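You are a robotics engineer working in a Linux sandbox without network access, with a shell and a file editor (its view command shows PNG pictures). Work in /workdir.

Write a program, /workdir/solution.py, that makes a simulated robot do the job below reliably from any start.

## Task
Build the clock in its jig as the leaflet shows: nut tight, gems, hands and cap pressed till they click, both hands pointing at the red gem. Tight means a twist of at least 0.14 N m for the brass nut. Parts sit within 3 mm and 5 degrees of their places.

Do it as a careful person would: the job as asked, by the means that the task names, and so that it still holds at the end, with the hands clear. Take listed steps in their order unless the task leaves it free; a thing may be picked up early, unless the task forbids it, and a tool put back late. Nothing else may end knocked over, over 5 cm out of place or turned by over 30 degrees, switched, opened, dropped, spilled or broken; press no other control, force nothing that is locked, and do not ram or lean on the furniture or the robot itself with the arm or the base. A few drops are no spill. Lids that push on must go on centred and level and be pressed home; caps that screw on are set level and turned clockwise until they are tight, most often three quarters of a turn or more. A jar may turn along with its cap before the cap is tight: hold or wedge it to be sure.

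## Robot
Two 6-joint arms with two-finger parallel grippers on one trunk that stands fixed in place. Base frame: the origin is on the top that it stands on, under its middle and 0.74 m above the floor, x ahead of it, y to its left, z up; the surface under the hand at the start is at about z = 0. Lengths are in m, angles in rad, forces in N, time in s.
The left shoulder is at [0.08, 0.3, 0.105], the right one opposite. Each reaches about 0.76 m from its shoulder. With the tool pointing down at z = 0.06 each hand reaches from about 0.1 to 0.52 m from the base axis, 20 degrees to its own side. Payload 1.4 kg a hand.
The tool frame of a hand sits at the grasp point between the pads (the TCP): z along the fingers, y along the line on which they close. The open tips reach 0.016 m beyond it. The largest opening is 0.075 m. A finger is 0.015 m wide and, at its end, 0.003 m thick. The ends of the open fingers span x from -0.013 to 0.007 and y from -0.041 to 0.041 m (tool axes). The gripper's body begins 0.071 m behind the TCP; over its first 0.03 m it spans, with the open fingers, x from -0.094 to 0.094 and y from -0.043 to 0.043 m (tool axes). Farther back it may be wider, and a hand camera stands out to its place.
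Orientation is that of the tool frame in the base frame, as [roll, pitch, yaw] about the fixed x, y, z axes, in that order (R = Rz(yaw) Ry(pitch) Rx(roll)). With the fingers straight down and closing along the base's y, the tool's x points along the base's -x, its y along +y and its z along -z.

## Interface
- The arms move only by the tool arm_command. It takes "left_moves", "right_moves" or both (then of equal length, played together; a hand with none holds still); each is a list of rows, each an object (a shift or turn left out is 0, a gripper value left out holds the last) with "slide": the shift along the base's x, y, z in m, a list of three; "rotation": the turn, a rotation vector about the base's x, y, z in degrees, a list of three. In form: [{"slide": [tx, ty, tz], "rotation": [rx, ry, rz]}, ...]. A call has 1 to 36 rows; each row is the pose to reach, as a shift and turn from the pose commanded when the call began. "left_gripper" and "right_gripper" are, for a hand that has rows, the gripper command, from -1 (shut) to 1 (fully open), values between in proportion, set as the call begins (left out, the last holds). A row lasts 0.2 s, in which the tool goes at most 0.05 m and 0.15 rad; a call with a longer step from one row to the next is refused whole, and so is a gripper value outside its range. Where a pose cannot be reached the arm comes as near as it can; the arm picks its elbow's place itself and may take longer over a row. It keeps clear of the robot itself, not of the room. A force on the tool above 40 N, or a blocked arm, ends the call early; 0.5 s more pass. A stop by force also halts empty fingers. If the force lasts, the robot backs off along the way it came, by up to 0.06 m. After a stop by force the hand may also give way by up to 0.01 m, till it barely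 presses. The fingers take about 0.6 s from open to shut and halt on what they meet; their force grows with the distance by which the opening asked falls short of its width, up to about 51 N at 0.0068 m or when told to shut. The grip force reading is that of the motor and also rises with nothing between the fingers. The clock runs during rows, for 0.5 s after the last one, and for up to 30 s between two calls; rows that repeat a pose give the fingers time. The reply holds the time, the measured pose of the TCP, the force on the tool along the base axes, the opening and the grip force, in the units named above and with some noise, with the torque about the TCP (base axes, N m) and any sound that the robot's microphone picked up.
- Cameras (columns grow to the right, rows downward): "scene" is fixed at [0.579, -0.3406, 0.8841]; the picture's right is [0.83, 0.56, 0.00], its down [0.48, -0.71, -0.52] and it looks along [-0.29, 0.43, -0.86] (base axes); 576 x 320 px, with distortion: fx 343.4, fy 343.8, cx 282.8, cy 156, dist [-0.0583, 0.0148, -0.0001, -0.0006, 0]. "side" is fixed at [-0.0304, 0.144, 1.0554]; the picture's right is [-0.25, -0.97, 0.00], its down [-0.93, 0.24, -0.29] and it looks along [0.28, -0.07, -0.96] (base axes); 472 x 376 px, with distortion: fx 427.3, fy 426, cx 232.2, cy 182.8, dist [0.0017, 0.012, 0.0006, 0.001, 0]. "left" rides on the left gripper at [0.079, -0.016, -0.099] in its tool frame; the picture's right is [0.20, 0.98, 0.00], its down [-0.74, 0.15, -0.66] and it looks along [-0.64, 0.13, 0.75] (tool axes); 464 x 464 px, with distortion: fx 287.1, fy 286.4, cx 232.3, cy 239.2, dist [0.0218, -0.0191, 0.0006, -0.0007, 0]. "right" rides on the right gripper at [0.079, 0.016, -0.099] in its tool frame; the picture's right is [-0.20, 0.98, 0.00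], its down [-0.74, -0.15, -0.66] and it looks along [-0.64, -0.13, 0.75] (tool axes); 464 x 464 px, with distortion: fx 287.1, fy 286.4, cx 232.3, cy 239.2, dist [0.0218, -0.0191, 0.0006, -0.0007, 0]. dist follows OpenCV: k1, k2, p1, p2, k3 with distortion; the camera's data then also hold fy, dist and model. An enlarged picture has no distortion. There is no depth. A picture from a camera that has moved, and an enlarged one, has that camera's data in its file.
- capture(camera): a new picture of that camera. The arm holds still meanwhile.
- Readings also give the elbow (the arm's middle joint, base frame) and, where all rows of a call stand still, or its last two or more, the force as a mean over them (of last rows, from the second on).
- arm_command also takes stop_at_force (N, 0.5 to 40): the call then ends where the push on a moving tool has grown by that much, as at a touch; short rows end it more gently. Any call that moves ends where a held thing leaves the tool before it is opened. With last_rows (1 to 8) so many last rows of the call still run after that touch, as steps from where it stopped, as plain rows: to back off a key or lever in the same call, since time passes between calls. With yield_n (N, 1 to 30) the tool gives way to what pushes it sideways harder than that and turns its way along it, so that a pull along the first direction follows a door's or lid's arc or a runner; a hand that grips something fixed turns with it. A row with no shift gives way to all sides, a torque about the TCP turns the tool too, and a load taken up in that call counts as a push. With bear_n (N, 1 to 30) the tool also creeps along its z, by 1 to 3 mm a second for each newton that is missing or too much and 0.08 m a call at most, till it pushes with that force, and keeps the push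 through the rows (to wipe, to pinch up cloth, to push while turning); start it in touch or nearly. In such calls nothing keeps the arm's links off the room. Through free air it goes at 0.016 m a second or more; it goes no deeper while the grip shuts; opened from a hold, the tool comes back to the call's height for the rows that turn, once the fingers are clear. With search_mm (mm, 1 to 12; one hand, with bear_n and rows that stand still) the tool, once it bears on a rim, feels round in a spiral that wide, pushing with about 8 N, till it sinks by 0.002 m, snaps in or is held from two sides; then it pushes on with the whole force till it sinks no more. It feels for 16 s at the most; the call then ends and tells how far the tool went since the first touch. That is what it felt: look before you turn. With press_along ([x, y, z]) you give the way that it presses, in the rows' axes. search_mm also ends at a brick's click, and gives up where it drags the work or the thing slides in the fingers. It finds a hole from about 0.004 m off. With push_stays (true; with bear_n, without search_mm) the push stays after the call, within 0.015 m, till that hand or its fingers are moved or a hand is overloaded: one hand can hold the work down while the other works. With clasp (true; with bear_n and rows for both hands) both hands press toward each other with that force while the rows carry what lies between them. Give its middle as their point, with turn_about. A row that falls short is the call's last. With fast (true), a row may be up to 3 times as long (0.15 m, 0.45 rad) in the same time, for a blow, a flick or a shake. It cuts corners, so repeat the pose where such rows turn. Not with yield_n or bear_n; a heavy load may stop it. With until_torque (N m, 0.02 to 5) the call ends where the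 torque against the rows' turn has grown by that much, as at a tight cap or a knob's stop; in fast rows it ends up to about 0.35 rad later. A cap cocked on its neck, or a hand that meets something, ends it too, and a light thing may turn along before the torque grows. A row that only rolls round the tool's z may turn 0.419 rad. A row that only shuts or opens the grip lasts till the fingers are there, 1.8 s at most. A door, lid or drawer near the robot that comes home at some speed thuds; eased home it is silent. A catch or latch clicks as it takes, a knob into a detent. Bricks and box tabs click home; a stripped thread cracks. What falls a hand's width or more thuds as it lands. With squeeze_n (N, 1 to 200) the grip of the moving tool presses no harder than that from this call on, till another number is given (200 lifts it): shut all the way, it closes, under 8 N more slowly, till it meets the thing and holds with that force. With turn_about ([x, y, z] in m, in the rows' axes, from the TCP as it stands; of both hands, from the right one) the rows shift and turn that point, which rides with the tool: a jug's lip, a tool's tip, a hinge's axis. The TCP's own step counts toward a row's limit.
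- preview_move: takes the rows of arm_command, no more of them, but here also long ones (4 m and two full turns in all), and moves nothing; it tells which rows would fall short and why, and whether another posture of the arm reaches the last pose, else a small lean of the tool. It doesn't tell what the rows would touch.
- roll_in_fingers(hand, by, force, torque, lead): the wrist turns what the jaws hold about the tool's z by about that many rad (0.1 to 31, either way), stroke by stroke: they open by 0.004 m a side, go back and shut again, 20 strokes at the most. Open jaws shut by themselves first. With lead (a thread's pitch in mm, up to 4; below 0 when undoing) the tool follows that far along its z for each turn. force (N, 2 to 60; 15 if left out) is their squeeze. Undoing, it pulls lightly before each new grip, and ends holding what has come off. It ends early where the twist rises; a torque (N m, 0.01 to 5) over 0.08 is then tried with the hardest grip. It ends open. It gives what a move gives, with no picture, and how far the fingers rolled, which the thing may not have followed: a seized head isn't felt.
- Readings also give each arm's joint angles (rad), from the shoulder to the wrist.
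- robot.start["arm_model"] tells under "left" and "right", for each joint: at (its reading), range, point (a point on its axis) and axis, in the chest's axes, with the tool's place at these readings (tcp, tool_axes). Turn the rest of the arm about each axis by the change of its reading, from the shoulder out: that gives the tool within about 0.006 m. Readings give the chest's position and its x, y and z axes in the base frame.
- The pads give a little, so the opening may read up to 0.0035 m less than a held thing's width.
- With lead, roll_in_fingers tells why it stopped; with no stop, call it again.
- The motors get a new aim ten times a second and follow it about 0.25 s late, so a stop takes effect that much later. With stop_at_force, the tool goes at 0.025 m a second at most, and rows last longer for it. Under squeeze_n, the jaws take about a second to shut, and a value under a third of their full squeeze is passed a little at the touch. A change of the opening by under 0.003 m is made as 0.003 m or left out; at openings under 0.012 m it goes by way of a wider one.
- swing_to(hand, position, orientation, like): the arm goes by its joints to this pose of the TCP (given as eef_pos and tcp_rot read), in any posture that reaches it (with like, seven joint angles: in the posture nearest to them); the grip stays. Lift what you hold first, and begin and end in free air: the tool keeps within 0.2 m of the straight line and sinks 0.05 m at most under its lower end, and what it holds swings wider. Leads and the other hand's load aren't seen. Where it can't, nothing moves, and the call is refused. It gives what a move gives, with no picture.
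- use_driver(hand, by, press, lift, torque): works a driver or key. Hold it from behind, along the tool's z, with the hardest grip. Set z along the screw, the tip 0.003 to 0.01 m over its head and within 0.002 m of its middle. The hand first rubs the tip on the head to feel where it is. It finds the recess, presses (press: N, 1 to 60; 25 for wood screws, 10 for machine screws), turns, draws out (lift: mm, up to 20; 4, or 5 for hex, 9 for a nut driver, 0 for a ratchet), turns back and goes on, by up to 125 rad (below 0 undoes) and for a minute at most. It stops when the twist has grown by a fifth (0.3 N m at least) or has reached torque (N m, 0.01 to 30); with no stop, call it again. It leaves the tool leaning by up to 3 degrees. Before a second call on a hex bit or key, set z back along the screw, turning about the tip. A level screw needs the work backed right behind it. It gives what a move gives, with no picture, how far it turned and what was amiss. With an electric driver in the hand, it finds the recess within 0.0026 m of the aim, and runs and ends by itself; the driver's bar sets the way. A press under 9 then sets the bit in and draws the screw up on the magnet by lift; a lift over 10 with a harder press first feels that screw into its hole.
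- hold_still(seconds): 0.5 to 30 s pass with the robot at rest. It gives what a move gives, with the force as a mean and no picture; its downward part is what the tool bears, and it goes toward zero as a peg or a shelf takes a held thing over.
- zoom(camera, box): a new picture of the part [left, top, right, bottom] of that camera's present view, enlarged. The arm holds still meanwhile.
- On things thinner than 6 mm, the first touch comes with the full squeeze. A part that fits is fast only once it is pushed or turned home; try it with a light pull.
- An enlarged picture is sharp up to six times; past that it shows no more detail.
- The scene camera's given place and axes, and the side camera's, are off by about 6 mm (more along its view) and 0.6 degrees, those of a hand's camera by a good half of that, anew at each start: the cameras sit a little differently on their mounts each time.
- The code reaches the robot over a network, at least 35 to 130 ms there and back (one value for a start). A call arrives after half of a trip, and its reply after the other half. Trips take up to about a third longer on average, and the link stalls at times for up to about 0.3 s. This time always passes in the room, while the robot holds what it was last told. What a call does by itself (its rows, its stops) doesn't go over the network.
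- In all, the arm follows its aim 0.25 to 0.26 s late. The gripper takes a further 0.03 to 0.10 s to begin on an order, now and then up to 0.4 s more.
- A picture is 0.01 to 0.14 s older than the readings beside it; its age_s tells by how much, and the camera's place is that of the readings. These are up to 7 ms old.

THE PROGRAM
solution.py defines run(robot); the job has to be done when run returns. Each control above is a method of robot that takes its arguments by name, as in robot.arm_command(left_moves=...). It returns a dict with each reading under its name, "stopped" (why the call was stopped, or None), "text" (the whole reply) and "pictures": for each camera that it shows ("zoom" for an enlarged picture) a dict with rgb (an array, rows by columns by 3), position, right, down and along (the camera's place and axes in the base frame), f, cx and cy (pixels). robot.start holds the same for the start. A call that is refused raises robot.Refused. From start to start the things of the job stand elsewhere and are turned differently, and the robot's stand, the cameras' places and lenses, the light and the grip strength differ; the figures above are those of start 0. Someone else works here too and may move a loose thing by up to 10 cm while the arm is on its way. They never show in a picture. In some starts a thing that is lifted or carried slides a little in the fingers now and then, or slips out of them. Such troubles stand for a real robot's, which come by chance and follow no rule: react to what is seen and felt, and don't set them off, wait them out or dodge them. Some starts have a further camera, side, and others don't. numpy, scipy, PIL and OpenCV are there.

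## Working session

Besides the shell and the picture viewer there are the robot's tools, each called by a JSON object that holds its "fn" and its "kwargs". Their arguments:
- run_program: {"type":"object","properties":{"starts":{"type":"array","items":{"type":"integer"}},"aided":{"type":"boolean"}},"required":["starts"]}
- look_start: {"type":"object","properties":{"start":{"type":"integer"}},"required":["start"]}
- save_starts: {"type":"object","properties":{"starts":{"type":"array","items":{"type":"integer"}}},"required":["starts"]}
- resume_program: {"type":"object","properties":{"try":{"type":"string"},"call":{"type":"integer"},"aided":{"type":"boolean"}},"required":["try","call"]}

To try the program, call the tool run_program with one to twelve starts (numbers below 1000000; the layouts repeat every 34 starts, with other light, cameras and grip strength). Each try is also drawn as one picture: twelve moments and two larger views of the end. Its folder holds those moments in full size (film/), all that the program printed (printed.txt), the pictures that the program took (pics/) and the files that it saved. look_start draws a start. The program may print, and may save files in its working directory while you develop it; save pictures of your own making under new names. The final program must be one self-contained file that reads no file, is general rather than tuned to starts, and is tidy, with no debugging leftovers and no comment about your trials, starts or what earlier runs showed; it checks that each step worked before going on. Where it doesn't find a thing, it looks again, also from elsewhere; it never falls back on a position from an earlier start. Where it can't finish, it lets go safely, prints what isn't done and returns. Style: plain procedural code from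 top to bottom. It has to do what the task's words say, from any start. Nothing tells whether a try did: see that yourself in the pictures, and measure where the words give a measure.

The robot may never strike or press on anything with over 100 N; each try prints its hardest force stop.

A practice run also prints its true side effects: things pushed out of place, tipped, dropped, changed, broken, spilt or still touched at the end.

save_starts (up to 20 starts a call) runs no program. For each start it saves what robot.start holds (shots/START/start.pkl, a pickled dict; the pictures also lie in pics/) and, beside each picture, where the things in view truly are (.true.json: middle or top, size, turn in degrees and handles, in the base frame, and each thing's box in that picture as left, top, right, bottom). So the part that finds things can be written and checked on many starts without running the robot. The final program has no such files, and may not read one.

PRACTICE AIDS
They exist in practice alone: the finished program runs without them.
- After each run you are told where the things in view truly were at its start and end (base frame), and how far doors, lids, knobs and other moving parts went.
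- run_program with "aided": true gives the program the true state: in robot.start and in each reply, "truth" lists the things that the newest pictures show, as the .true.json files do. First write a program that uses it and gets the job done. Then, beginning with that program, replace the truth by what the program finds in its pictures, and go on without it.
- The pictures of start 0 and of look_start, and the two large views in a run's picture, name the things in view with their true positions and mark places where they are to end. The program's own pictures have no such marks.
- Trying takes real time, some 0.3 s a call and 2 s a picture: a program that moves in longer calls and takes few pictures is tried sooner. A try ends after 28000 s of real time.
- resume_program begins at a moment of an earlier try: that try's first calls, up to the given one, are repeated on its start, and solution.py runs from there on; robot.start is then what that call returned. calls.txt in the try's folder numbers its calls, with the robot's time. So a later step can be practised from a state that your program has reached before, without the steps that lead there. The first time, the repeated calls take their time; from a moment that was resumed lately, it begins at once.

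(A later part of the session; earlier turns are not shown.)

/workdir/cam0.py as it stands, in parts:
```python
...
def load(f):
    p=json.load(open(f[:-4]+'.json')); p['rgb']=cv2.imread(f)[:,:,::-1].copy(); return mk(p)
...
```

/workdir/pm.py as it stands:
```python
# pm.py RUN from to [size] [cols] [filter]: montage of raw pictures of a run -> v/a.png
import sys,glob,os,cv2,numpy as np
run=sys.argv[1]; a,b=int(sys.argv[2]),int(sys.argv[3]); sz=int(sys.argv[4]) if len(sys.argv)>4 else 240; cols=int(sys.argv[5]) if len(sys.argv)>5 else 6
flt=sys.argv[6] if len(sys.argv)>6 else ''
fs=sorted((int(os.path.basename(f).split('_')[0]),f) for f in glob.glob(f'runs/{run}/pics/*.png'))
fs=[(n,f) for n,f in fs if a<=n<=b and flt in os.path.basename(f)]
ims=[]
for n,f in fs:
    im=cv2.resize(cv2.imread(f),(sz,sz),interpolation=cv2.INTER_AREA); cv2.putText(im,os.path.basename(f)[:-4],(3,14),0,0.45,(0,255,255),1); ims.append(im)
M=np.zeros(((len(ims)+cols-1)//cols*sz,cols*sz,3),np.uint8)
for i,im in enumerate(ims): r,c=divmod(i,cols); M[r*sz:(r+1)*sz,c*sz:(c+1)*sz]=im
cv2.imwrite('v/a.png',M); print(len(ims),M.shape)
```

{"fn": "run_program", "kwargs": {"starts": [202,203,204,205,206,207,208,209,210,211,212,213]}}

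```text
start 202: the program ran to its end; ended at 1583 s after 895 calls; force stops 0; side effects: none; picture: runs/061_start202/film.png
truly, at the start (base frame, m): clock movement middle [0.174, 0.529, 0.027], turned 62.0 degrees; rubber washer middle [0.426, 0.189, 0.02], turned -92.0 degrees; clock dial middle [0.394, 0.61, 0.032], turned -75.0 degrees; steel washer middle [0.424, 0.139, 0.019], turned -92.0 degrees; brass nut middle [0.423, 0.089, 0.022], turned -92.0 degrees; hour hand middle [0.485, 0.175, 0.022], turned 178.0 degrees; minute hand middle [0.482, 0.065, 0.022], turned 178.0 degrees; centre cap middle [0.35, -0.044, 0.006], turned 11.0 degrees; green gem middle [0.119, 0.11, 0.008], turned -72.0 degrees; pink gem middle [0.347, 0.054, 0.017], turned -97.0 degrees; blue gem middle [0.21, 0.224, 0.008], turned 128.0 degrees; green gem middle [0.163, 0.066, 0.008], turned -69.0 degrees; pink gem middle [0.07, 0.114, 0.009], turned 91.0 degrees; blue gem middle [0.352, 0.094, 0.017], turned -97.0 degrees; green gem middle [0.191, 0.024, 0.009], turned -39.0 degrees; blue gem middle [0.342, 0.015, 0.017], turned -97.0 degrees
truly, at the end (base frame, m): clock movement middle [0.331, 0.33, 0.047], turned -90.0 degrees; rubber washer middle [0.337, 0.329, 0.038], turned -65.0 degrees; clock dial middle [0.337, 0.329, 0.042], turned -89.0 degrees; steel washer middle [0.337, 0.329, 0.045], turned -82.0 degrees; brass nut middle [0.337, 0.33, 0.05], turned 8.0 degrees; hour hand middle [0.355, 0.33, 0.058], turned -89.0 degrees; minute hand middle [0.365, 0.33, 0.066], turned -90.0 degrees; centre cap middle [0.337, 0.33, 0.076], turned 24.0 degrees; green gem middle [0.403, 0.292, 0.049], turned 28.0 degrees; pink gem middle [0.403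, 0.368, 0.049], turned -47.0 degrees; blue gem middle [0.337, 0.406, 0.049], turned -152.0 degrees; green gem middle [0.271, 0.367, 0.049], turned 13.0 degrees; pink gem middle [0.376, 0.264, 0.049], turned 141.0 degrees; blue gem middle [0.338, 0.253, 0.049], turned -68.0 degrees; green gem middle [0.374, 0.396, 0.049], turned 51.0 degrees; pink gem middle [0.298, 0.395, 0.049], turned 144.0 degrees
hour hand: the hour hand does not find its way in
minute hand: the minute hand does not find its way in
minute hand: the minute hand does not find its way in
The clock is built.

start 203: the program ran to its end; ended at 1666 s after 914 calls; force stops 0; side effects: none; picture: runs/061_start203/film.png
truly, at the start (base frame, m): clock movement middle [0.492, 0.307, 0.027], turned 121.0 degrees; rubber washer middle [0.439, 0.077, 0.02], turned -91.0 degrees; clock dial middle [0.351, 0.505, 0.032], turned -106.0 degrees; steel washer middle [0.438, 0.027, 0.019], turned -91.0 degrees; brass nut middle [0.438, -0.023, 0.022], turned -91.0 degrees; hour hand middle [0.499, 0.064, 0.022], turned 179.0 degrees; minute hand middle [0.497, -0.046, 0.022], turned 179.0 degrees; centre cap middle [0.437, -0.073, 0.024], turned -91.0 degrees; green gem middle [0.117, 0.133, 0.008], turned 179.0 degrees; pink gem middle [0.332, -0.025, 0.017], turned -90.0 degrees; blue gem middle [0.18, 0.044, 0.008], turned -118.0 degrees; green gem middle [0.222, -0.137, 0.008], turned -51.0 degrees; pink gem middle [0.141, 0.0, 0.009], turned -141.0 degrees; blue gem middle [0.332, 0.015, 0.017], turned -90.0 degrees; green gem middle [0.182, -0.028, 0.009], turned -56.0 degrees; pink gem middle [0.235, 0.105, 0.009], turned 6.0 degrees
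truly, at the end (base frame, m): clock movement middle [0.331, 0.229, 0.047], turned -90.0 degrees; rubber washer middle [0.338, 0.229, 0.038], turned 180.0 degrees; clock dial middle [0.337, 0.229, 0.042], turned -89.0 degrees; steel washer middle [0.337, 0.229, 0.045], turned -62.0 degrees; brass nut middle [0.337, 0.229, 0.05], turned -86.0 degrees; hour hand middle [0.355, 0.23, 0.058], turned -88.0 degrees; minute hand middle [0.365, 0.23, 0.066], turned -88.0 degrees; centre cap middle [0.337, 0.229, 0.076], turned -81.0 degrees; green gem middle [0.374, 0.295, 0.049], turned -131.0 degrees; pink gem middle [0.402, 0.268, 0.049], turned 31.0 degrees; blue gem middle [0.261, 0.227, 0.049], turned -11.0 degrees; green gem middle [0.404, 0.192, 0.049], turned 157.0 degrees; pink gem middle [0.272, 0.189, 0.049], turned -96.0 degrees; blue gem middle [0.335, 0.305, 0.049], turned -40.0 degrees; green gem middle [0.301, 0.162, 0.049], turned -21.0 degrees; pink gem middle [0.377, 0.164, 0.049], turned 32.0 degrees
dial: stopped in row 4 (left hand): the held thing left the tool; the commanded pose is now the measured one
green gem: the green gem does not find its way in
minute hand: the minute hand does not find its way in
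The clock is built.

start 204: the program ran to its end; ended at 1832 s after 933 calls; force stops 0; side effects: none; picture: runs/061_start204/film.png
truly, at the start (base frame, m): clock movement middle [0.172, 0.071, 0.027], turned -88.0 degrees; rubber washer middle [0.422, -0.035, 0.02], turned -90.0 degrees; clock dial middle [0.325, 0.429, 0.032], turned -76.0 degrees; steel washer middle [0.422, -0.085, 0.019], turned -90.0 degrees; brass nut middle [0.422, -0.135, 0.022], turned -90.0 degrees; minute hand middle [0.482, -0.158, 0.022], turned -180.0 degrees; centre cap middle [0.407, -0.207, 0.014], turned -137.0 degrees; green gem middle [0.292, -0.085, 0.017], turned -90.0 degrees; pink gem middle [0.332, -0.125, 0.017], turned -90.0 degrees; blue gem middle [0.171, -0.041, 0.008], turned 39.0 degrees; green gem middle [0.365, -0.231, 0.008], turned 16.0 degrees; pink gem middle [0.319, -0.276, 0.008], turned -114.0 degrees; blue gem middle [0.332, -0.085, 0.017], turned -90.0 degrees; green gem middle [0.252, -0.125, 0.017], turned -90.0 degrees; pink gem middle [0.292, -0.045, 0.017], turned -90.0 degrees; blue gem middle [0.368, -0.1, 0.009], turned -63.0 degrees
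truly, at the end (base frame, m): clock movement middle [0.331, 0.13, 0.047], turned -90.0 degrees; rubber washer middle [0.338, 0.13, 0.038], turned 164.0 degrees; clock dial middle [0.337, 0.13, 0.042], turned -90.0 degrees; steel washer middle [0.337, 0.13, 0.045], turned -56.0 degrees; brass nut middle [0.337, 0.13, 0.05], turned -66.0 degrees; hour hand middle [0.355, 0.13, 0.058], turned -89.0 degrees; minute hand middle [0.365, 0.13, 0.066], turned -90.0 degrees; centre cap middle [0.337, 0.13, 0.076], turned -32.0 degrees; green gem middle [0.375, 0.196, 0.049], turned 53.0 degrees; pink gem middle [0.375, 0.064, 0.049], turned -71.0 degrees; blue gem middle [0.337, 0.206, 0.049], turned 8.0 degrees; green gem middle [0.403, 0.092, 0.049], turned 58.0 degrees; pink gem middle [0.299, 0.195, 0.049], turned 160.0 degrees; blue gem middle [0.261, 0.129, 0.049], turned -175.0 degrees; green gem middle [0.299, 0.064, 0.049], turned 31.0 degrees; pink gem middle [0.403, 0.168, 0.049], turned -67.0 degrees
movement: the movement does not go down to its seat
movement: the movement cannot reach its seat as it is held
The clock is built.

start 205: the program ran to its end; ended at 2019 s after 1162 calls; force stops 1, the hardest at 46 N; side effects: lantern pane flower tipped; lantern pane flower was pushed out of place; picture: runs/061_start205/film.png
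truly, at the start (base frame, m): clock movement middle [0.167, 0.146, 0.027], turned -105.0 degrees; rubber washer middle [0.424, -0.021, 0.02], turned -88.0 degrees; clock dial middle [0.296, 0.395, 0.032], turned -88.0 degrees; steel washer middle [0.426, -0.071, 0.019], turned -88.0 degrees; brass nut middle [0.428, -0.121, 0.022], turned -88.0 degrees; hour hand middle [0.485, -0.031, 0.022], turned -178.0 degrees; minute hand middle [0.488, -0.141, 0.022], turned -178.0 degrees; centre cap middle [0.381, -0.209, 0.006], turned -121.0 degrees; green gem middle [0.292, -0.085, 0.017], turned -90.0 degrees; pink gem middle [0.292, -0.165, 0.017], turned -40.0 degrees; blue gem middle [0.107, -0.036, 0.008], turned -141.0 degrees; green gem middle [0.105, -0.135, 0.008], turned 110.0 degrees; pink gem middle [0.201, -0.2, 0.008], turned -142.0 degrees; blue gem middle [0.332, -0.085, 0.017], turned -90.0 degrees; green gem middle [0.069, -0.082, 0.009], turned -137.0 degrees; pink gem middle [0.25, 0.004, 0.009], turned 159.0 degrees
truly, at the end (base frame, m): clock movement middle [0.331, 0.129, 0.047], turned -89.0 degrees; rubber washer middle [0.338, 0.13, 0.038], turned -64.0 degrees; clock dial middle [0.337, 0.129, 0.042], turned -88.0 degrees; steel washer middle [0.337, 0.129, 0.045], turned -70.0 degrees; brass nut middle [0.337, 0.129, 0.05], turned -76.0 degrees; hour hand middle [0.355, 0.13, 0.058], turned -88.0 degrees; minute hand middle [0.365, 0.131, 0.066], turned -88.0 degrees; centre cap middle [0.337, 0.129, 0.076], turned -61.0 degrees; green gem middle [0.301, 0.062, 0.049], turned -64.0 degrees; pink gem middle [0.377, 0.064, 0.049], turned -12.0 degrees; blue gem middle [0.335, 0.205, 0.049], turned -171.0 degrees; green gem middle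 [0.373, 0.196, 0.049], turned -142.0 degrees; pink gem middle [0.402, 0.169, 0.049], turned -114.0 degrees; blue gem middle [0.34, 0.053, 0.049], turned -85.0 degrees; green gem middle [0.27, 0.165, 0.049], turned -64.0 degrees; pink gem middle [0.273, 0.089, 0.049], turned 171.0 degrees
blue gem: stopped in row 13 (right hand): the held thing left the tool; the commanded pose is now the measured one
green gem: the green gem does not find its way in
green gem: the green gem does not find its way in
pink gem: stopped in row 30 (right hand): the force on the tool passed its limit at 46 N (the readings are from after the stop); the commanded pose is now the measured one
The clock is built.

start 206: the program ran to its end; ended at 1584 s after 854 calls; force stops 0; side effects: none; picture: runs/061_start206/film.png
truly, at the start (base frame, m): clock movement middle [0.193, 0.373, 0.027], turned 105.0 degrees; rubber washer middle [0.422, 0.065, 0.02], turned -90.0 degrees; clock dial middle [0.37, 0.524, 0.032], turned -97.0 degrees; steel washer middle [0.422, 0.015, 0.019], turned -90.0 degrees; brass nut middle [0.422, -0.035, 0.022], turned -90.0 degrees; hour hand middle [0.482, 0.052, 0.022], turned 180.0 degrees; minute hand middle [0.482, -0.058, 0.022], turned -180.0 degrees; centre cap middle [0.463, -0.159, 0.006], turned 12.0 degrees; green gem middle [0.292, 0.015, 0.017], turned -90.0 degrees; pink gem middle [0.375, -0.012, 0.008], turned 10.0 degrees; blue gem middle [0.035, 0.125, 0.008], turned 145.0 degrees; green gem middle [0.393, -0.185, 0.008], turned 167.0 degrees; pink gem middle [0.108, -0.022, 0.009], turned 142.0 degrees; blue gem middle [0.446, 0.126, 0.009], turned 24.0 degrees; green gem middle [0.165, 0.034, 0.009], turned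 -16.0 degrees; pink gem middle [0.292, 0.055, 0.017], turned -90.0 degrees
truly, at the end (base frame, m): clock movement middle [0.331, 0.23, 0.047], turned -90.0 degrees; rubber washer middle [0.338, 0.23, 0.038], turned 28.0 degrees; clock dial middle [0.338, 0.229, 0.042], turned -88.0 degrees; steel washer middle [0.337, 0.23, 0.045], turned -61.0 degrees; brass nut middle [0.337, 0.23, 0.05], turned -68.0 degrees; hour hand middle [0.355, 0.23, 0.058], turned -88.0 degrees; minute hand middle [0.365, 0.231, 0.066], turned -88.0 degrees; centre cap middle [0.337, 0.23, 0.076], turned 89.0 degrees; green gem middle [0.374, 0.296, 0.049], turned -44.0 degrees; pink gem middle [0.377, 0.165, 0.049], turned 16.0 degrees; blue gem middle [0.336, 0.305, 0.049], turned -160.0 degrees; green gem middle [0.404, 0.193, 0.049], turned 161.0 degrees; pink gem middle [0.273, 0.19, 0.049], turned -164.0 degrees; blue gem middle [0.34, 0.153, 0.049], turned 96.0 degrees; green gem middle [0.301, 0.162, 0.049], turned 27.0 degrees; pink gem middle [0.402, 0.269, 0.049], turned -46.0 degrees
The clock is built.

start 207: the program ran to its end; ended at 2877 s after 1323 calls; force stops 0; side effects: none; picture: runs/061_start207/film.png
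truly, at the start (base frame, m): clock movement middle [0.485, 0.277, 0.027], turned 20.0 degrees; rubber washer middle [0.429, 0.036, 0.02], turned -92.0 degrees; clock dial middle [0.383, 0.532, 0.032], turned -97.0 degrees; steel washer middle [0.427, -0.014, 0.019], turned -92.0 degrees; brass nut middle [0.425, -0.064, 0.022], turned -92.0 degrees; hour hand middle [0.489, 0.021, 0.022], turned 178.0 degrees; minute hand middle [0.484, -0.089, 0.022], turned 178.0 degrees; centre cap middle [0.404, -0.176, 0.006], turned -19.0 degrees; green gem middle [0.292, 0.015, 0.017], turned -90.0 degrees; pink gem middle [0.365, -0.06, 0.008], turned -90.0 degrees; blue gem middle [0.137, 0.131, 0.008], turned -143.0 degrees; green gem middle [0.272, -0.152, 0.009], turned 118.0 degrees; pink gem middle [0.12, -0.01, 0.009], turned 163.0 degrees; blue gem middle [0.469, 0.099, 0.009], turned 16.0 degrees; green gem middle [0.24, -0.094, 0.009], turned 36.0 degrees; pink gem middle [0.204, 0.203, 0.009], turned -54.0 degrees
truly, at the end (base frame, m): clock movement middle [0.331, 0.229, 0.047], turned -91.0 degrees; rubber washer middle [0.338, 0.229, 0.038], turned -73.0 degrees; clock dial middle [0.337, 0.229, 0.042], turned -90.0 degrees; steel washer middle [0.337, 0.229, 0.045], turned -77.0 degrees; brass nut middle [0.337, 0.229, 0.05], turned -60.0 degrees; hour hand middle [0.355, 0.229, 0.058], turned -90.0 degrees; minute hand middle [0.365, 0.229, 0.066], turned -91.0 degrees; centre cap middle [0.337, 0.229, 0.076], turned -41.0 degrees; green gem middle [0.3, 0.163, 0.049], turned -68.0 degrees; pink gem middle [0.403, 0.267, 0.049], turned -32.0 degrees; blue gem middle [0.338, 0.153, 0.049], turned 8.0 degrees; green gem middle [0.403, 0.191, 0.049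], turned 110.0 degrees; pink gem middle [0.376, 0.163, 0.049], turned -82.0 degrees; blue gem middle [0.337, 0.305, 0.049], turned -82.0 degrees; green gem middle [0.375, 0.295, 0.049], turned 145.0 degrees; pink gem middle [0.272, 0.19, 0.049], turned -50.0 degrees
blue gem: the blue gem does not find its way in
blue gem: the blue gem does not find its way in
The clock is built.

start 208: the program ran to its end; ended at 3130 s after 1276 calls; force stops 0; side effects: none; picture: runs/061_start208/film.png
truly, at the start (base frame, m): clock movement middle [0.233, 0.482, 0.027], turned -136.0 degrees; rubber washer middle [0.422, 0.065, 0.02], turned -90.0 degrees; clock dial middle [0.422, 0.475, 0.032], turned -90.0 degrees; steel washer middle [0.422, 0.015, 0.019], turned -90.0 degrees; brass nut middle [0.422, -0.035, 0.022], turned -90.0 degrees; hour hand middle [0.482, 0.052, 0.022], turned 180.0 degrees; minute hand middle [0.482, -0.058, 0.022], turned -180.0 degrees; centre cap middle [0.409, -0.172, 0.006], turned 13.0 degrees; green gem middle [0.292, 0.015, 0.017], turned -90.0 degrees; pink gem middle [0.332, -0.025, 0.017], turned -90.0 degrees; blue gem middle [0.211, 0.143, 0.008], turned 106.0 degrees; green gem middle [0.14, 0.006, 0.008], turned 132.0 degrees; pink gem middle [0.116, -0.1, 0.008], turned 98.0 degrees; blue gem middle [0.469, 0.165, 0.009], turned 163.0 degrees; green gem middle [0.252, -0.025, 0.017], turned -90.0 degrees; pink gem middle [0.292, 0.055, 0.017], turned -90.0 degrees
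truly, at the end (base frame, m): clock movement middle [0.331, 0.23, 0.047], turned -91.0 degrees; rubber washer middle [0.337, 0.23, 0.038], turned -71.0 degrees; clock dial middle [0.337, 0.23, 0.042], turned -90.0 degrees; steel washer middle [0.337, 0.23, 0.045], turned -64.0 degrees; brass nut middle [0.337, 0.23, 0.05], turned -96.0 degrees; hour hand middle [0.354, 0.23, 0.058], turned -90.0 degrees; minute hand middle [0.316, 0.088, 0.005], turned 3.0 degrees; centre cap middle [0.409, -0.172, 0.006], turned 13.0 degrees; green gem middle [0.375, 0.296, 0.049], turned 16.0 degrees; pink gem middle [0.271, 0.192, 0.049], turned 26.0 degrees; blue gem middle [0.261, 0.23, 0.049], turned -174.0 degrees; green gem middle [0.403, 0.192, 0.049], turned -100.0 degrees; pink gem middle [0.375, 0.164, 0.049], turned -125.0 degrees; blue gem middle [0.337, 0.154, 0.049], turned -110.0 degrees; green gem middle [0.299, 0.164, 0.049], turned -59.0 degrees; pink gem middle [0.299, 0.296, 0.049], turned -47.0 degrees
pink gem: stopped in row 7 (left hand): the held thing left the tool; the commanded pose is now the measured one
minute hand: stopped in row 11 (left hand): the held thing left the tool; the commanded pose is now the measured one
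Stopped: no minute hand was found.
Not done: minute hand, cap

start 209: the program ran to its end; ended at 1362 s after 780 calls; force stops 0; side effects: none; picture: runs/061_start209/film.png
truly, at the start (base frame, m): clock movement middle [0.182, 0.458, 0.027], turned -144.0 degrees; rubber washer middle [0.424, 0.148, 0.02], turned -89.0 degrees; clock dial middle [0.42, 0.546, 0.032], turned -88.0 degrees; steel washer middle [0.425, 0.098, 0.019], turned -89.0 degrees; brass nut middle [0.426, 0.048, 0.022], turned -89.0 degrees; hour hand middle [0.484, 0.137, 0.022], turned -179.0 degrees; minute hand middle [0.487, 0.027, 0.022], turned -179.0 degrees; centre cap middle [0.462, -0.06, 0.006], turned 35.0 degrees; green gem middle [0.292, 0.115, 0.017], turned -90.0 degrees; pink gem middle [0.275, -0.032, 0.008], turned 160.0 degrees; blue gem middle [0.252, 0.155, 0.017], turned -90.0 degrees; green gem middle [0.332, -0.01, 0.008], turned -120.0 degrees; pink gem middle [0.199, 0.067, 0.008], turned 25.0 degrees; blue gem middle [0.373, 0.19, 0.009], turned 20.0 degrees; green gem middle [0.081, 0.102, 0.009], turned -138.0 degrees; pink gem middle [0.223, 0.235, 0.009], turned 169.0 degrees
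truly, at the end (base frame, m): clock movement middle [0.331, 0.331, 0.047], turned -91.0 degrees; rubber washer middle [0.337, 0.331, 0.038], turned -62.0 degrees; clock dial middle [0.337, 0.331, 0.042], turned -91.0 degrees; steel washer middle [0.338, 0.33, 0.045], turned -114.0 degrees; brass nut middle [0.337, 0.331, 0.05], turned 159.0 degrees; hour hand middle [0.355, 0.33, 0.058], turned -91.0 degrees; minute hand middle [0.365, 0.33, 0.066], turned -91.0 degrees; centre cap middle [0.337, 0.331, 0.076], turned 134.0 degrees; green gem middle [0.298, 0.266, 0.049], turned -71.0 degrees; pink gem middle [0.271, 0.294, 0.049], turned -154.0 degrees; blue gem middle [0.261, 0.332, 0.049], turned -32.0 degrees; green gem middle [0.377, 0.396, 0.049], turned 39.0 degrees; pink gem middle [0.404, 0.368, 0.049], turned 0.0 degrees; blue gem middle [0.336, 0.255, 0.049], turned 37.0 degrees; green gem middle [0.403, 0.292, 0.049], turned -57.0 degrees; pink gem middle [0.301, 0.397, 0.049], turned 175.0 degrees
green gem: the green gem does not find its way in
The clock is built.

start 210: the program ran to its end; ended at 1472 s after 766 calls; force stops 0; side effects: none; picture: runs/061_start210/film.png
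truly, at the start (base frame, m): clock movement middle [0.153, 0.512, 0.027], turned 107.0 degrees; rubber washer middle [0.422, 0.165, 0.02], turned -90.0 degrees; clock dial middle [0.365, 0.631, 0.032], turned -100.0 degrees; steel washer middle [0.422, 0.115, 0.019], turned -90.0 degrees; brass nut middle [0.422, 0.065, 0.022], turned -90.0 degrees; hour hand middle [0.482, 0.152, 0.022], turned 180.0 degrees; minute hand middle [0.482, 0.042, 0.022], turned -180.0 degrees; centre cap middle [0.375, -0.014, 0.006], turned 21.0 degrees; green gem middle [0.297, 0.121, 0.017], turned -93.0 degrees; pink gem middle [0.335, 0.079, 0.017], turned -93.0 degrees; blue gem middle [0.204, 0.145, 0.008], turned -58.0 degrees; green gem middle [0.287, -0.028, 0.008], turned -83.0 degrees; pink gem middle [0.204, -0.01, 0.008], turned -77.0 degrees; blue gem middle [0.337, 0.119, 0.017], turned -93.0 degrees; green gem middle [0.164, 0.197, 0.009], turned -102.0 degrees; pink gem middle [0.3, 0.161, 0.017], turned -93.0 degrees
truly, at the end (base frame, m): clock movement middle [0.331, 0.33, 0.047], turned -91.0 degrees; rubber washer middle [0.337, 0.33, 0.038], turned -72.0 degrees; clock dial middle [0.337, 0.33, 0.042], turned -91.0 degrees; steel washer middle [0.337, 0.331, 0.045], turned -100.0 degrees; brass nut middle [0.337, 0.33, 0.05], turned 23.0 degrees; hour hand middle [0.354, 0.33, 0.058], turned -90.0 degrees; minute hand middle [0.364, 0.33, 0.066], turned -90.0 degrees; centre cap middle [0.337, 0.33, 0.076], turned 172.0 degrees; green gem middle [0.298, 0.264, 0.049], turned -75.0 degrees; pink gem middle [0.27, 0.292, 0.049], turned -57.0 degrees; blue gem middle [0.337, 0.406, 0.049], turned 46.0 degrees; green gem middle [0.402, 0.291, 0.049],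 turned 50.0 degrees; pink gem middle [0.299, 0.396, 0.049], turned 10.0 degrees; blue gem middle [0.336, 0.254, 0.049], turned -67.0 degrees; green gem middle [0.375, 0.395, 0.049], turned -85.0 degrees; pink gem middle [0.374, 0.264, 0.049], turned -68.0 degrees
green gem: the green gem does not find its way in
The clock is built.

start 211: the program ran to its end; ended at 1778 s after 1010 calls; force stops 0; side effects: none; picture: runs/061_start211/film.png
truly, at the start (base frame, m): clock movement middle [0.173, 0.398, 0.027], turned -7.0 degrees; rubber washer middle [0.422, 0.065, 0.02], turned -90.0 degrees; clock dial middle [0.383, 0.499, 0.032], turned -72.0 degrees; steel washer middle [0.422, 0.015, 0.019], turned -90.0 degrees; brass nut middle [0.422, -0.035, 0.022], turned -90.0 degrees; hour hand middle [0.482, 0.052, 0.022], turned 180.0 degrees; minute hand middle [0.482, -0.058, 0.022], turned -180.0 degrees; centre cap middle [0.427, -0.158, 0.006], turned 104.0 degrees; green gem middle [0.292, 0.015, 0.017], turned -90.0 degrees; pink gem middle [0.332, -0.025, 0.017], turned -90.0 degrees; blue gem middle [0.061, 0.102, 0.008], turned 131.0 degrees; green gem middle [0.17, -0.109, 0.008], turned -82.0 degrees; pink gem middle [0.239, -0.132, 0.008], turned -134.0 degrees; blue gem middle [0.332, 0.015, 0.017], turned -90.0 degrees; green gem middle [0.252, -0.025, 0.017], turned -90.0 degrees; pink gem middle [0.292, 0.055, 0.017], turned -90.0 degrees
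truly, at the end (base frame, m): clock movement middle [0.332, 0.231, 0.047], turned -90.0 degrees; clock dial middle [0.338, 0.231, 0.042], turned -91.0 degrees; steel washer middle [0.338, 0.231, 0.045], turned 38.0 degrees; brass nut middle [0.338, 0.231, 0.05], turned -70.0 degrees; hour hand middle [0.355, 0.231, 0.058], turned -90.0 degrees; minute hand middle [0.365, 0.23, 0.066], turned -91.0 degrees; centre cap middle [0.338, 0.231, 0.076], turned 154.0 degrees; green gem middle [0.403, 0.193, 0.049], turned -57.0 degrees; pink gem middle [0.271, 0.194, 0.049], turned -18.0 degrees; blue gem middle [0.337, 0.155, 0.049], turned 167.0 degrees; green gem middle [0.299, 0.166, 0.049], turned -23.0 degrees; pink gem middle [0.404, 0.269, 0.049], turned -18.0 degrees; blue gem middle [0.338, 0.307, 0.049], turned -43.0 degrees; green gem middle [0.272, 0.27, 0.049], turned -32.0 degrees; pink gem middle [0.375, 0.165, 0.049], turned -60.0 degrees; blue gem middle [0.262, 0.232, 0.049], turned -120.0 degrees
nut: the nut has come down on the tip of the shaft
The clock is built.

start 212: the program ran to its end; ended at 1710 s after 926 calls; force stops 0; side effects: none; picture: runs/061_start212/film.png
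truly, at the start (base frame, m): clock movement middle [0.16, 0.477, 0.027], turned -88.0 degrees; rubber washer middle [0.406, 0.171, 0.02], turned -94.0 degrees; clock dial middle [0.422, 0.575, 0.032], turned -90.0 degrees; steel washer middle [0.402, 0.121, 0.019], turned -94.0 degrees; brass nut middle [0.398, 0.071, 0.022], turned -94.0 degrees; hour hand middle [0.465, 0.154, 0.022], turned 176.0 degrees; minute hand middle [0.456, 0.044, 0.022], turned 176.0 degrees; centre cap middle [0.352, -0.077, 0.006], turned 125.0 degrees; green gem middle [0.179, 0.137, 0.008], turned -25.0 degrees; pink gem middle [0.332, 0.075, 0.017], turned -90.0 degrees; blue gem middle [0.158, 0.223, 0.008], turned -83.0 degrees; green gem middle [0.114, 0.088, 0.008], turned 16.0 degrees; pink gem middle [0.252, 0.035, 0.017], turned -90.0 degrees; blue gem middle [0.332, 0.115, 0.017], turned -90.0 degrees; green gem middle [0.199, -0.004, 0.009], turned 82.0 degrees; pink gem middle [0.197, 0.291, 0.009], turned 104.0 degrees
truly, at the end (base frame, m): clock movement middle [0.33, 0.329, 0.047], turned -90.0 degrees; rubber washer middle [0.337, 0.329, 0.038], turned -65.0 degrees; clock dial middle [0.336, 0.329, 0.042], turned -90.0 degrees; steel washer middle [0.336, 0.329, 0.045], turned -48.0 degrees; brass nut middle [0.336, 0.329, 0.05], turned -115.0 degrees; hour hand middle [0.354, 0.329, 0.058], turned -89.0 degrees; minute hand middle [0.364, 0.329, 0.066], turned -90.0 degrees; centre cap middle [0.336, 0.329, 0.076], turned 28.0 degrees; green gem middle [0.402, 0.291, 0.049], turned 24.0 degrees; pink gem middle [0.375, 0.264, 0.049], turned -57.0 degrees; blue gem middle [0.336, 0.405, 0.049], turned 28.0 degrees; green gem middle [0.374, 0.395, 0.049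], turned 22.0 degrees; pink gem middle [0.271, 0.291, 0.049], turned -35.0 degrees; blue gem middle [0.26, 0.329, 0.049], turned -40.0 degrees; green gem middle [0.271, 0.367, 0.049], turned 161.0 degrees; pink gem middle [0.298, 0.395, 0.049], turned 79.0 degrees
green gem: the green gem does not find its way in
green gem: the green gem does not find its way in
minute hand: the blade of the minute hand does not show between the fingers
cap: stopped in row 6 (left hand): the held thing left the tool; the commanded pose is now the measured one
The clock is built.

start 213: the program ran to its end; ended at 2431 s after 1130 calls; force stops 0; side effects: none; picture: runs/061_start213/film.png
truly, at the start (base frame, m): clock movement middle [0.144, 0.133, 0.027], turned 125.0 degrees; rubber washer middle [0.407, -0.094, 0.02], turned -81.0 degrees; clock dial middle [0.302, 0.401, 0.032], turned -67.0 degrees; steel washer middle [0.415, -0.143, 0.019], turned -81.0 degrees; brass nut middle [0.423, -0.192, 0.022], turned -81.0 degrees; hour hand middle [0.469, -0.097, 0.022], turned -171.0 degrees; minute hand middle [0.485, -0.206, 0.022], turned -171.0 degrees; centre cap middle [0.398, -0.279, 0.006], turned 83.0 degrees; green gem middle [0.191, -0.089, 0.008], turned -38.0 degrees; pink gem middle [0.332, -0.125, 0.017], turned -90.0 degrees; blue gem middle [0.133, 0.006, 0.008], turned -49.0 degrees; green gem middle [0.152, -0.089, 0.009], turned 90.0 degrees; pink gem middle [0.215, -0.216, 0.009], turned -174.0 degrees; blue gem middle [0.332, -0.085, 0.017], turned -90.0 degrees; green gem middle [0.171, -0.164, 0.009], turned 78.0 degrees; pink gem middle [0.207, -0.001, 0.009], turned 90.0 degrees
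truly, at the end (base frame, m): clock movement middle [0.332, 0.13, 0.047], turned -90.0 degrees; rubber washer middle [0.339, 0.13, 0.038], turned -52.0 degrees; clock dial middle [0.338, 0.129, 0.042], turned -88.0 degrees; steel washer middle [0.339, 0.13, 0.045], turned -51.0 degrees; brass nut middle [0.338, 0.13, 0.05], turned -58.0 degrees; hour hand middle [0.355, 0.131, 0.058], turned -88.0 degrees; minute hand middle [0.365, 0.131, 0.066], turned -88.0 degrees; centre cap middle [0.338, 0.13, 0.076], turned -63.0 degrees; green gem middle [0.405, 0.093, 0.049], turned -4.0 degrees; pink gem middle [0.273, 0.09, 0.049], turned 42.0 degrees; blue gem middle [0.336, 0.205, 0.049], turned -11.0 degrees; green gem middle [0.271, 0.166, 0.049], turned 39.0 degrees; pink gem middle [0.378, 0.065, 0.049], turned 165.0 degrees; blue gem middle [0.34, 0.053, 0.049], turned -67.0 degrees; green gem middle [0.302, 0.063, 0.049], turned -44.0 degrees; pink gem middle [0.298, 0.194, 0.049], turned 124.0 degrees
The clock is built.
```

```bash
cd /workdir; cp solution.py final_061.py; diff -q final.py solution.py; diff -rq src src_061
ls runs/061_start205/film
```

```text
00_0s.png
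01_54s.png
02_113s.png
03_200s.png
04_319s.png
05_447s.png
06_711s.png
07_983s.png
08_1215s.png
09_1422s.png
10_1750s.png
11_2019s.png
```

View /workdir/runs/061_start205/film.png

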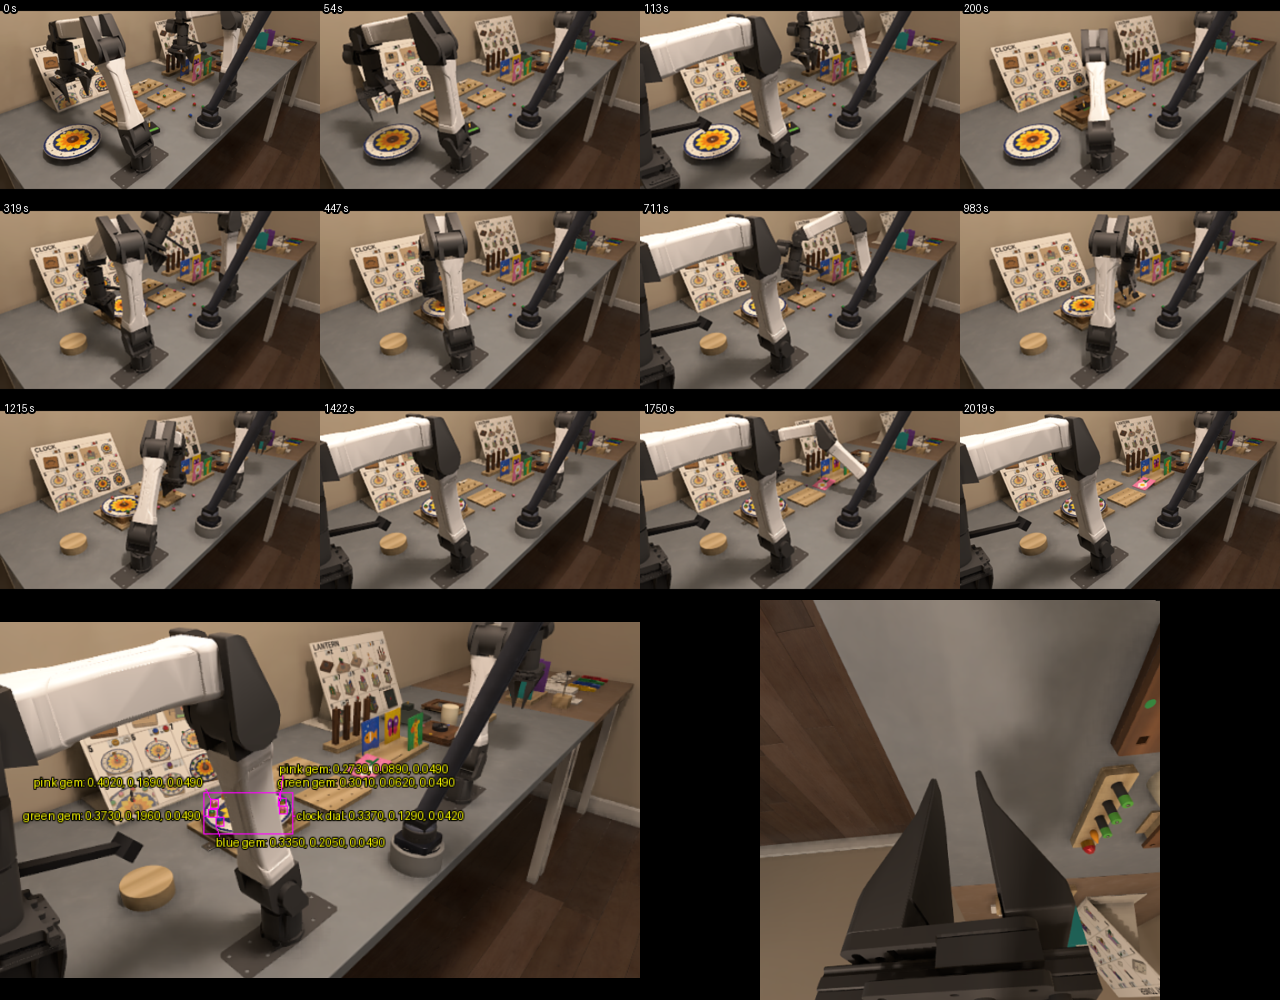

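View /workdir/runs/061_start208/film.png

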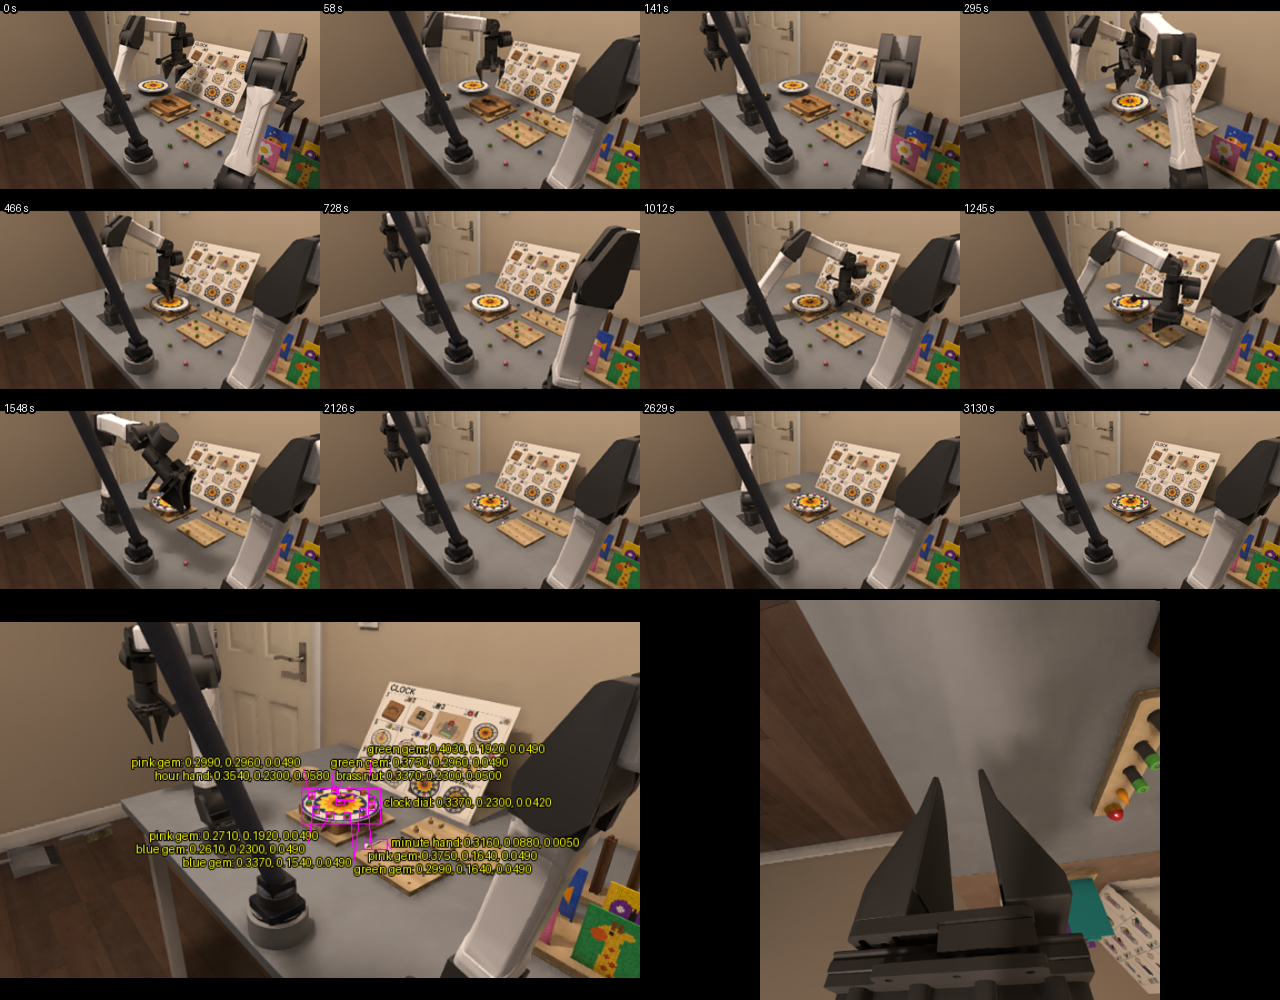

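```bash
cd /workdir && awk '$2>1400 && $2<1760' runs/061_start205/calls.txt | sed -n '1p;$p'; python3 - <<'EOF'
import json,glob,os,numpy as np
fs=sorted((int(os.path.basename(f).split('_')[0]),f) for f in glob.glob('runs/061_start205/pics/*.json'))
print(' '.join('%d%s(%d,%d,%d)'%(n,os.path.basename(f).split('_')[1][0],*(np.array(json.load(open(f))['position'])*100)) for n,f in fs if n>380 and json.load(open(f))['position'][1]<-.22))
fs=sorted((int(os.path.basename(f).split('_')[0]),f) for f in glob.glob('runs/061_start208/pics/*.json')); P=np.array([.316,.088,.005]); o=[]
for n,f in fs:
    j=json.load(open(f)); d=P-j['position']; z=d@j['along']; u=j['f']*d@j['right']/z+j['cx']; v=j['f']*d@j['down']/z+j['cy']
    if n>880 and z>0 and 20<u<444 and 20<v<(444 if 'zoom' in f else 230): o.append('%d%s(%d)'%(n,os.path.basename(f).split('_')[1][0],np.linalg.norm(d)*100))
print(' '.join(o))
EOF
```

```text
773 1400.1 s capture
1017 1759.6 s capture
448z(17,-25,11) 449r(17,-25,11) 456z(17,-24,11) 982z(13,-23,15) 983r(13,-23,15) 1178z(29,-22,13) 1179r(29,-22,13) 1186z(30,-22,13)
952l(24) 954l(27) 969l(30) 975l(27) 977l(26) 1075l(30) 1083l(23) 1085l(29) 1090l(24) 1098l(21) 1134r(27) 1218l(30) 1222l(25) 1226l(27) 1228l(21) 1249r(29)
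```

```bash
cd /workdir && awk 'NR>1{d=$2-p; if($2>1400&&$2<1760&&d>7.5) printf "%s:%s(%.0f) ",$1,$4,d} {p=$2}' runs/061_start205/calls.txt; python3 pm.py 061_start205 960 1030 213 6; python3 - <<'EOF'
import json,glob,os,numpy as np,cv2
P=np.array([.316,.088,.005]); t=[]
for n in (952,954,975,977,1083,1098,1134,1228):
    f=glob.glob(f'runs/061_start208/pics/{n}_*.png')[0]; j=json.load(open(f[:-3]+'json')); d=P-j['position']; z=d@j['along']; u=j['f']*d@j['right']/z+j['cx']; v=j['f']*d@j['down']/z+j['cy']
    c=cv2.resize(cv2.getRectSubPix(cv2.imread(f),(140,140),(u,v)),(320,320),interpolation=cv2.INTER_CUBIC); cv2.putText(c,str(n),(5,25),0,.7,(0,255,255),2); t.append(c)
cv2.imwrite('v/b.png',np.vstack([np.hstack(t[:4]),np.hstack(t[4:])]))
EOF
```

```text
783:arm_command(8) 792:arm_command(8) 818:arm_command(8) 865:arm_command(8) 869:arm_command(8) 902:arm_command(8) 914:arm_command(8) 923:arm_command(8) 964:arm_command(8) 966:arm_command(8) 1006:arm_command(8) 8 (426, 1278, 3)
```

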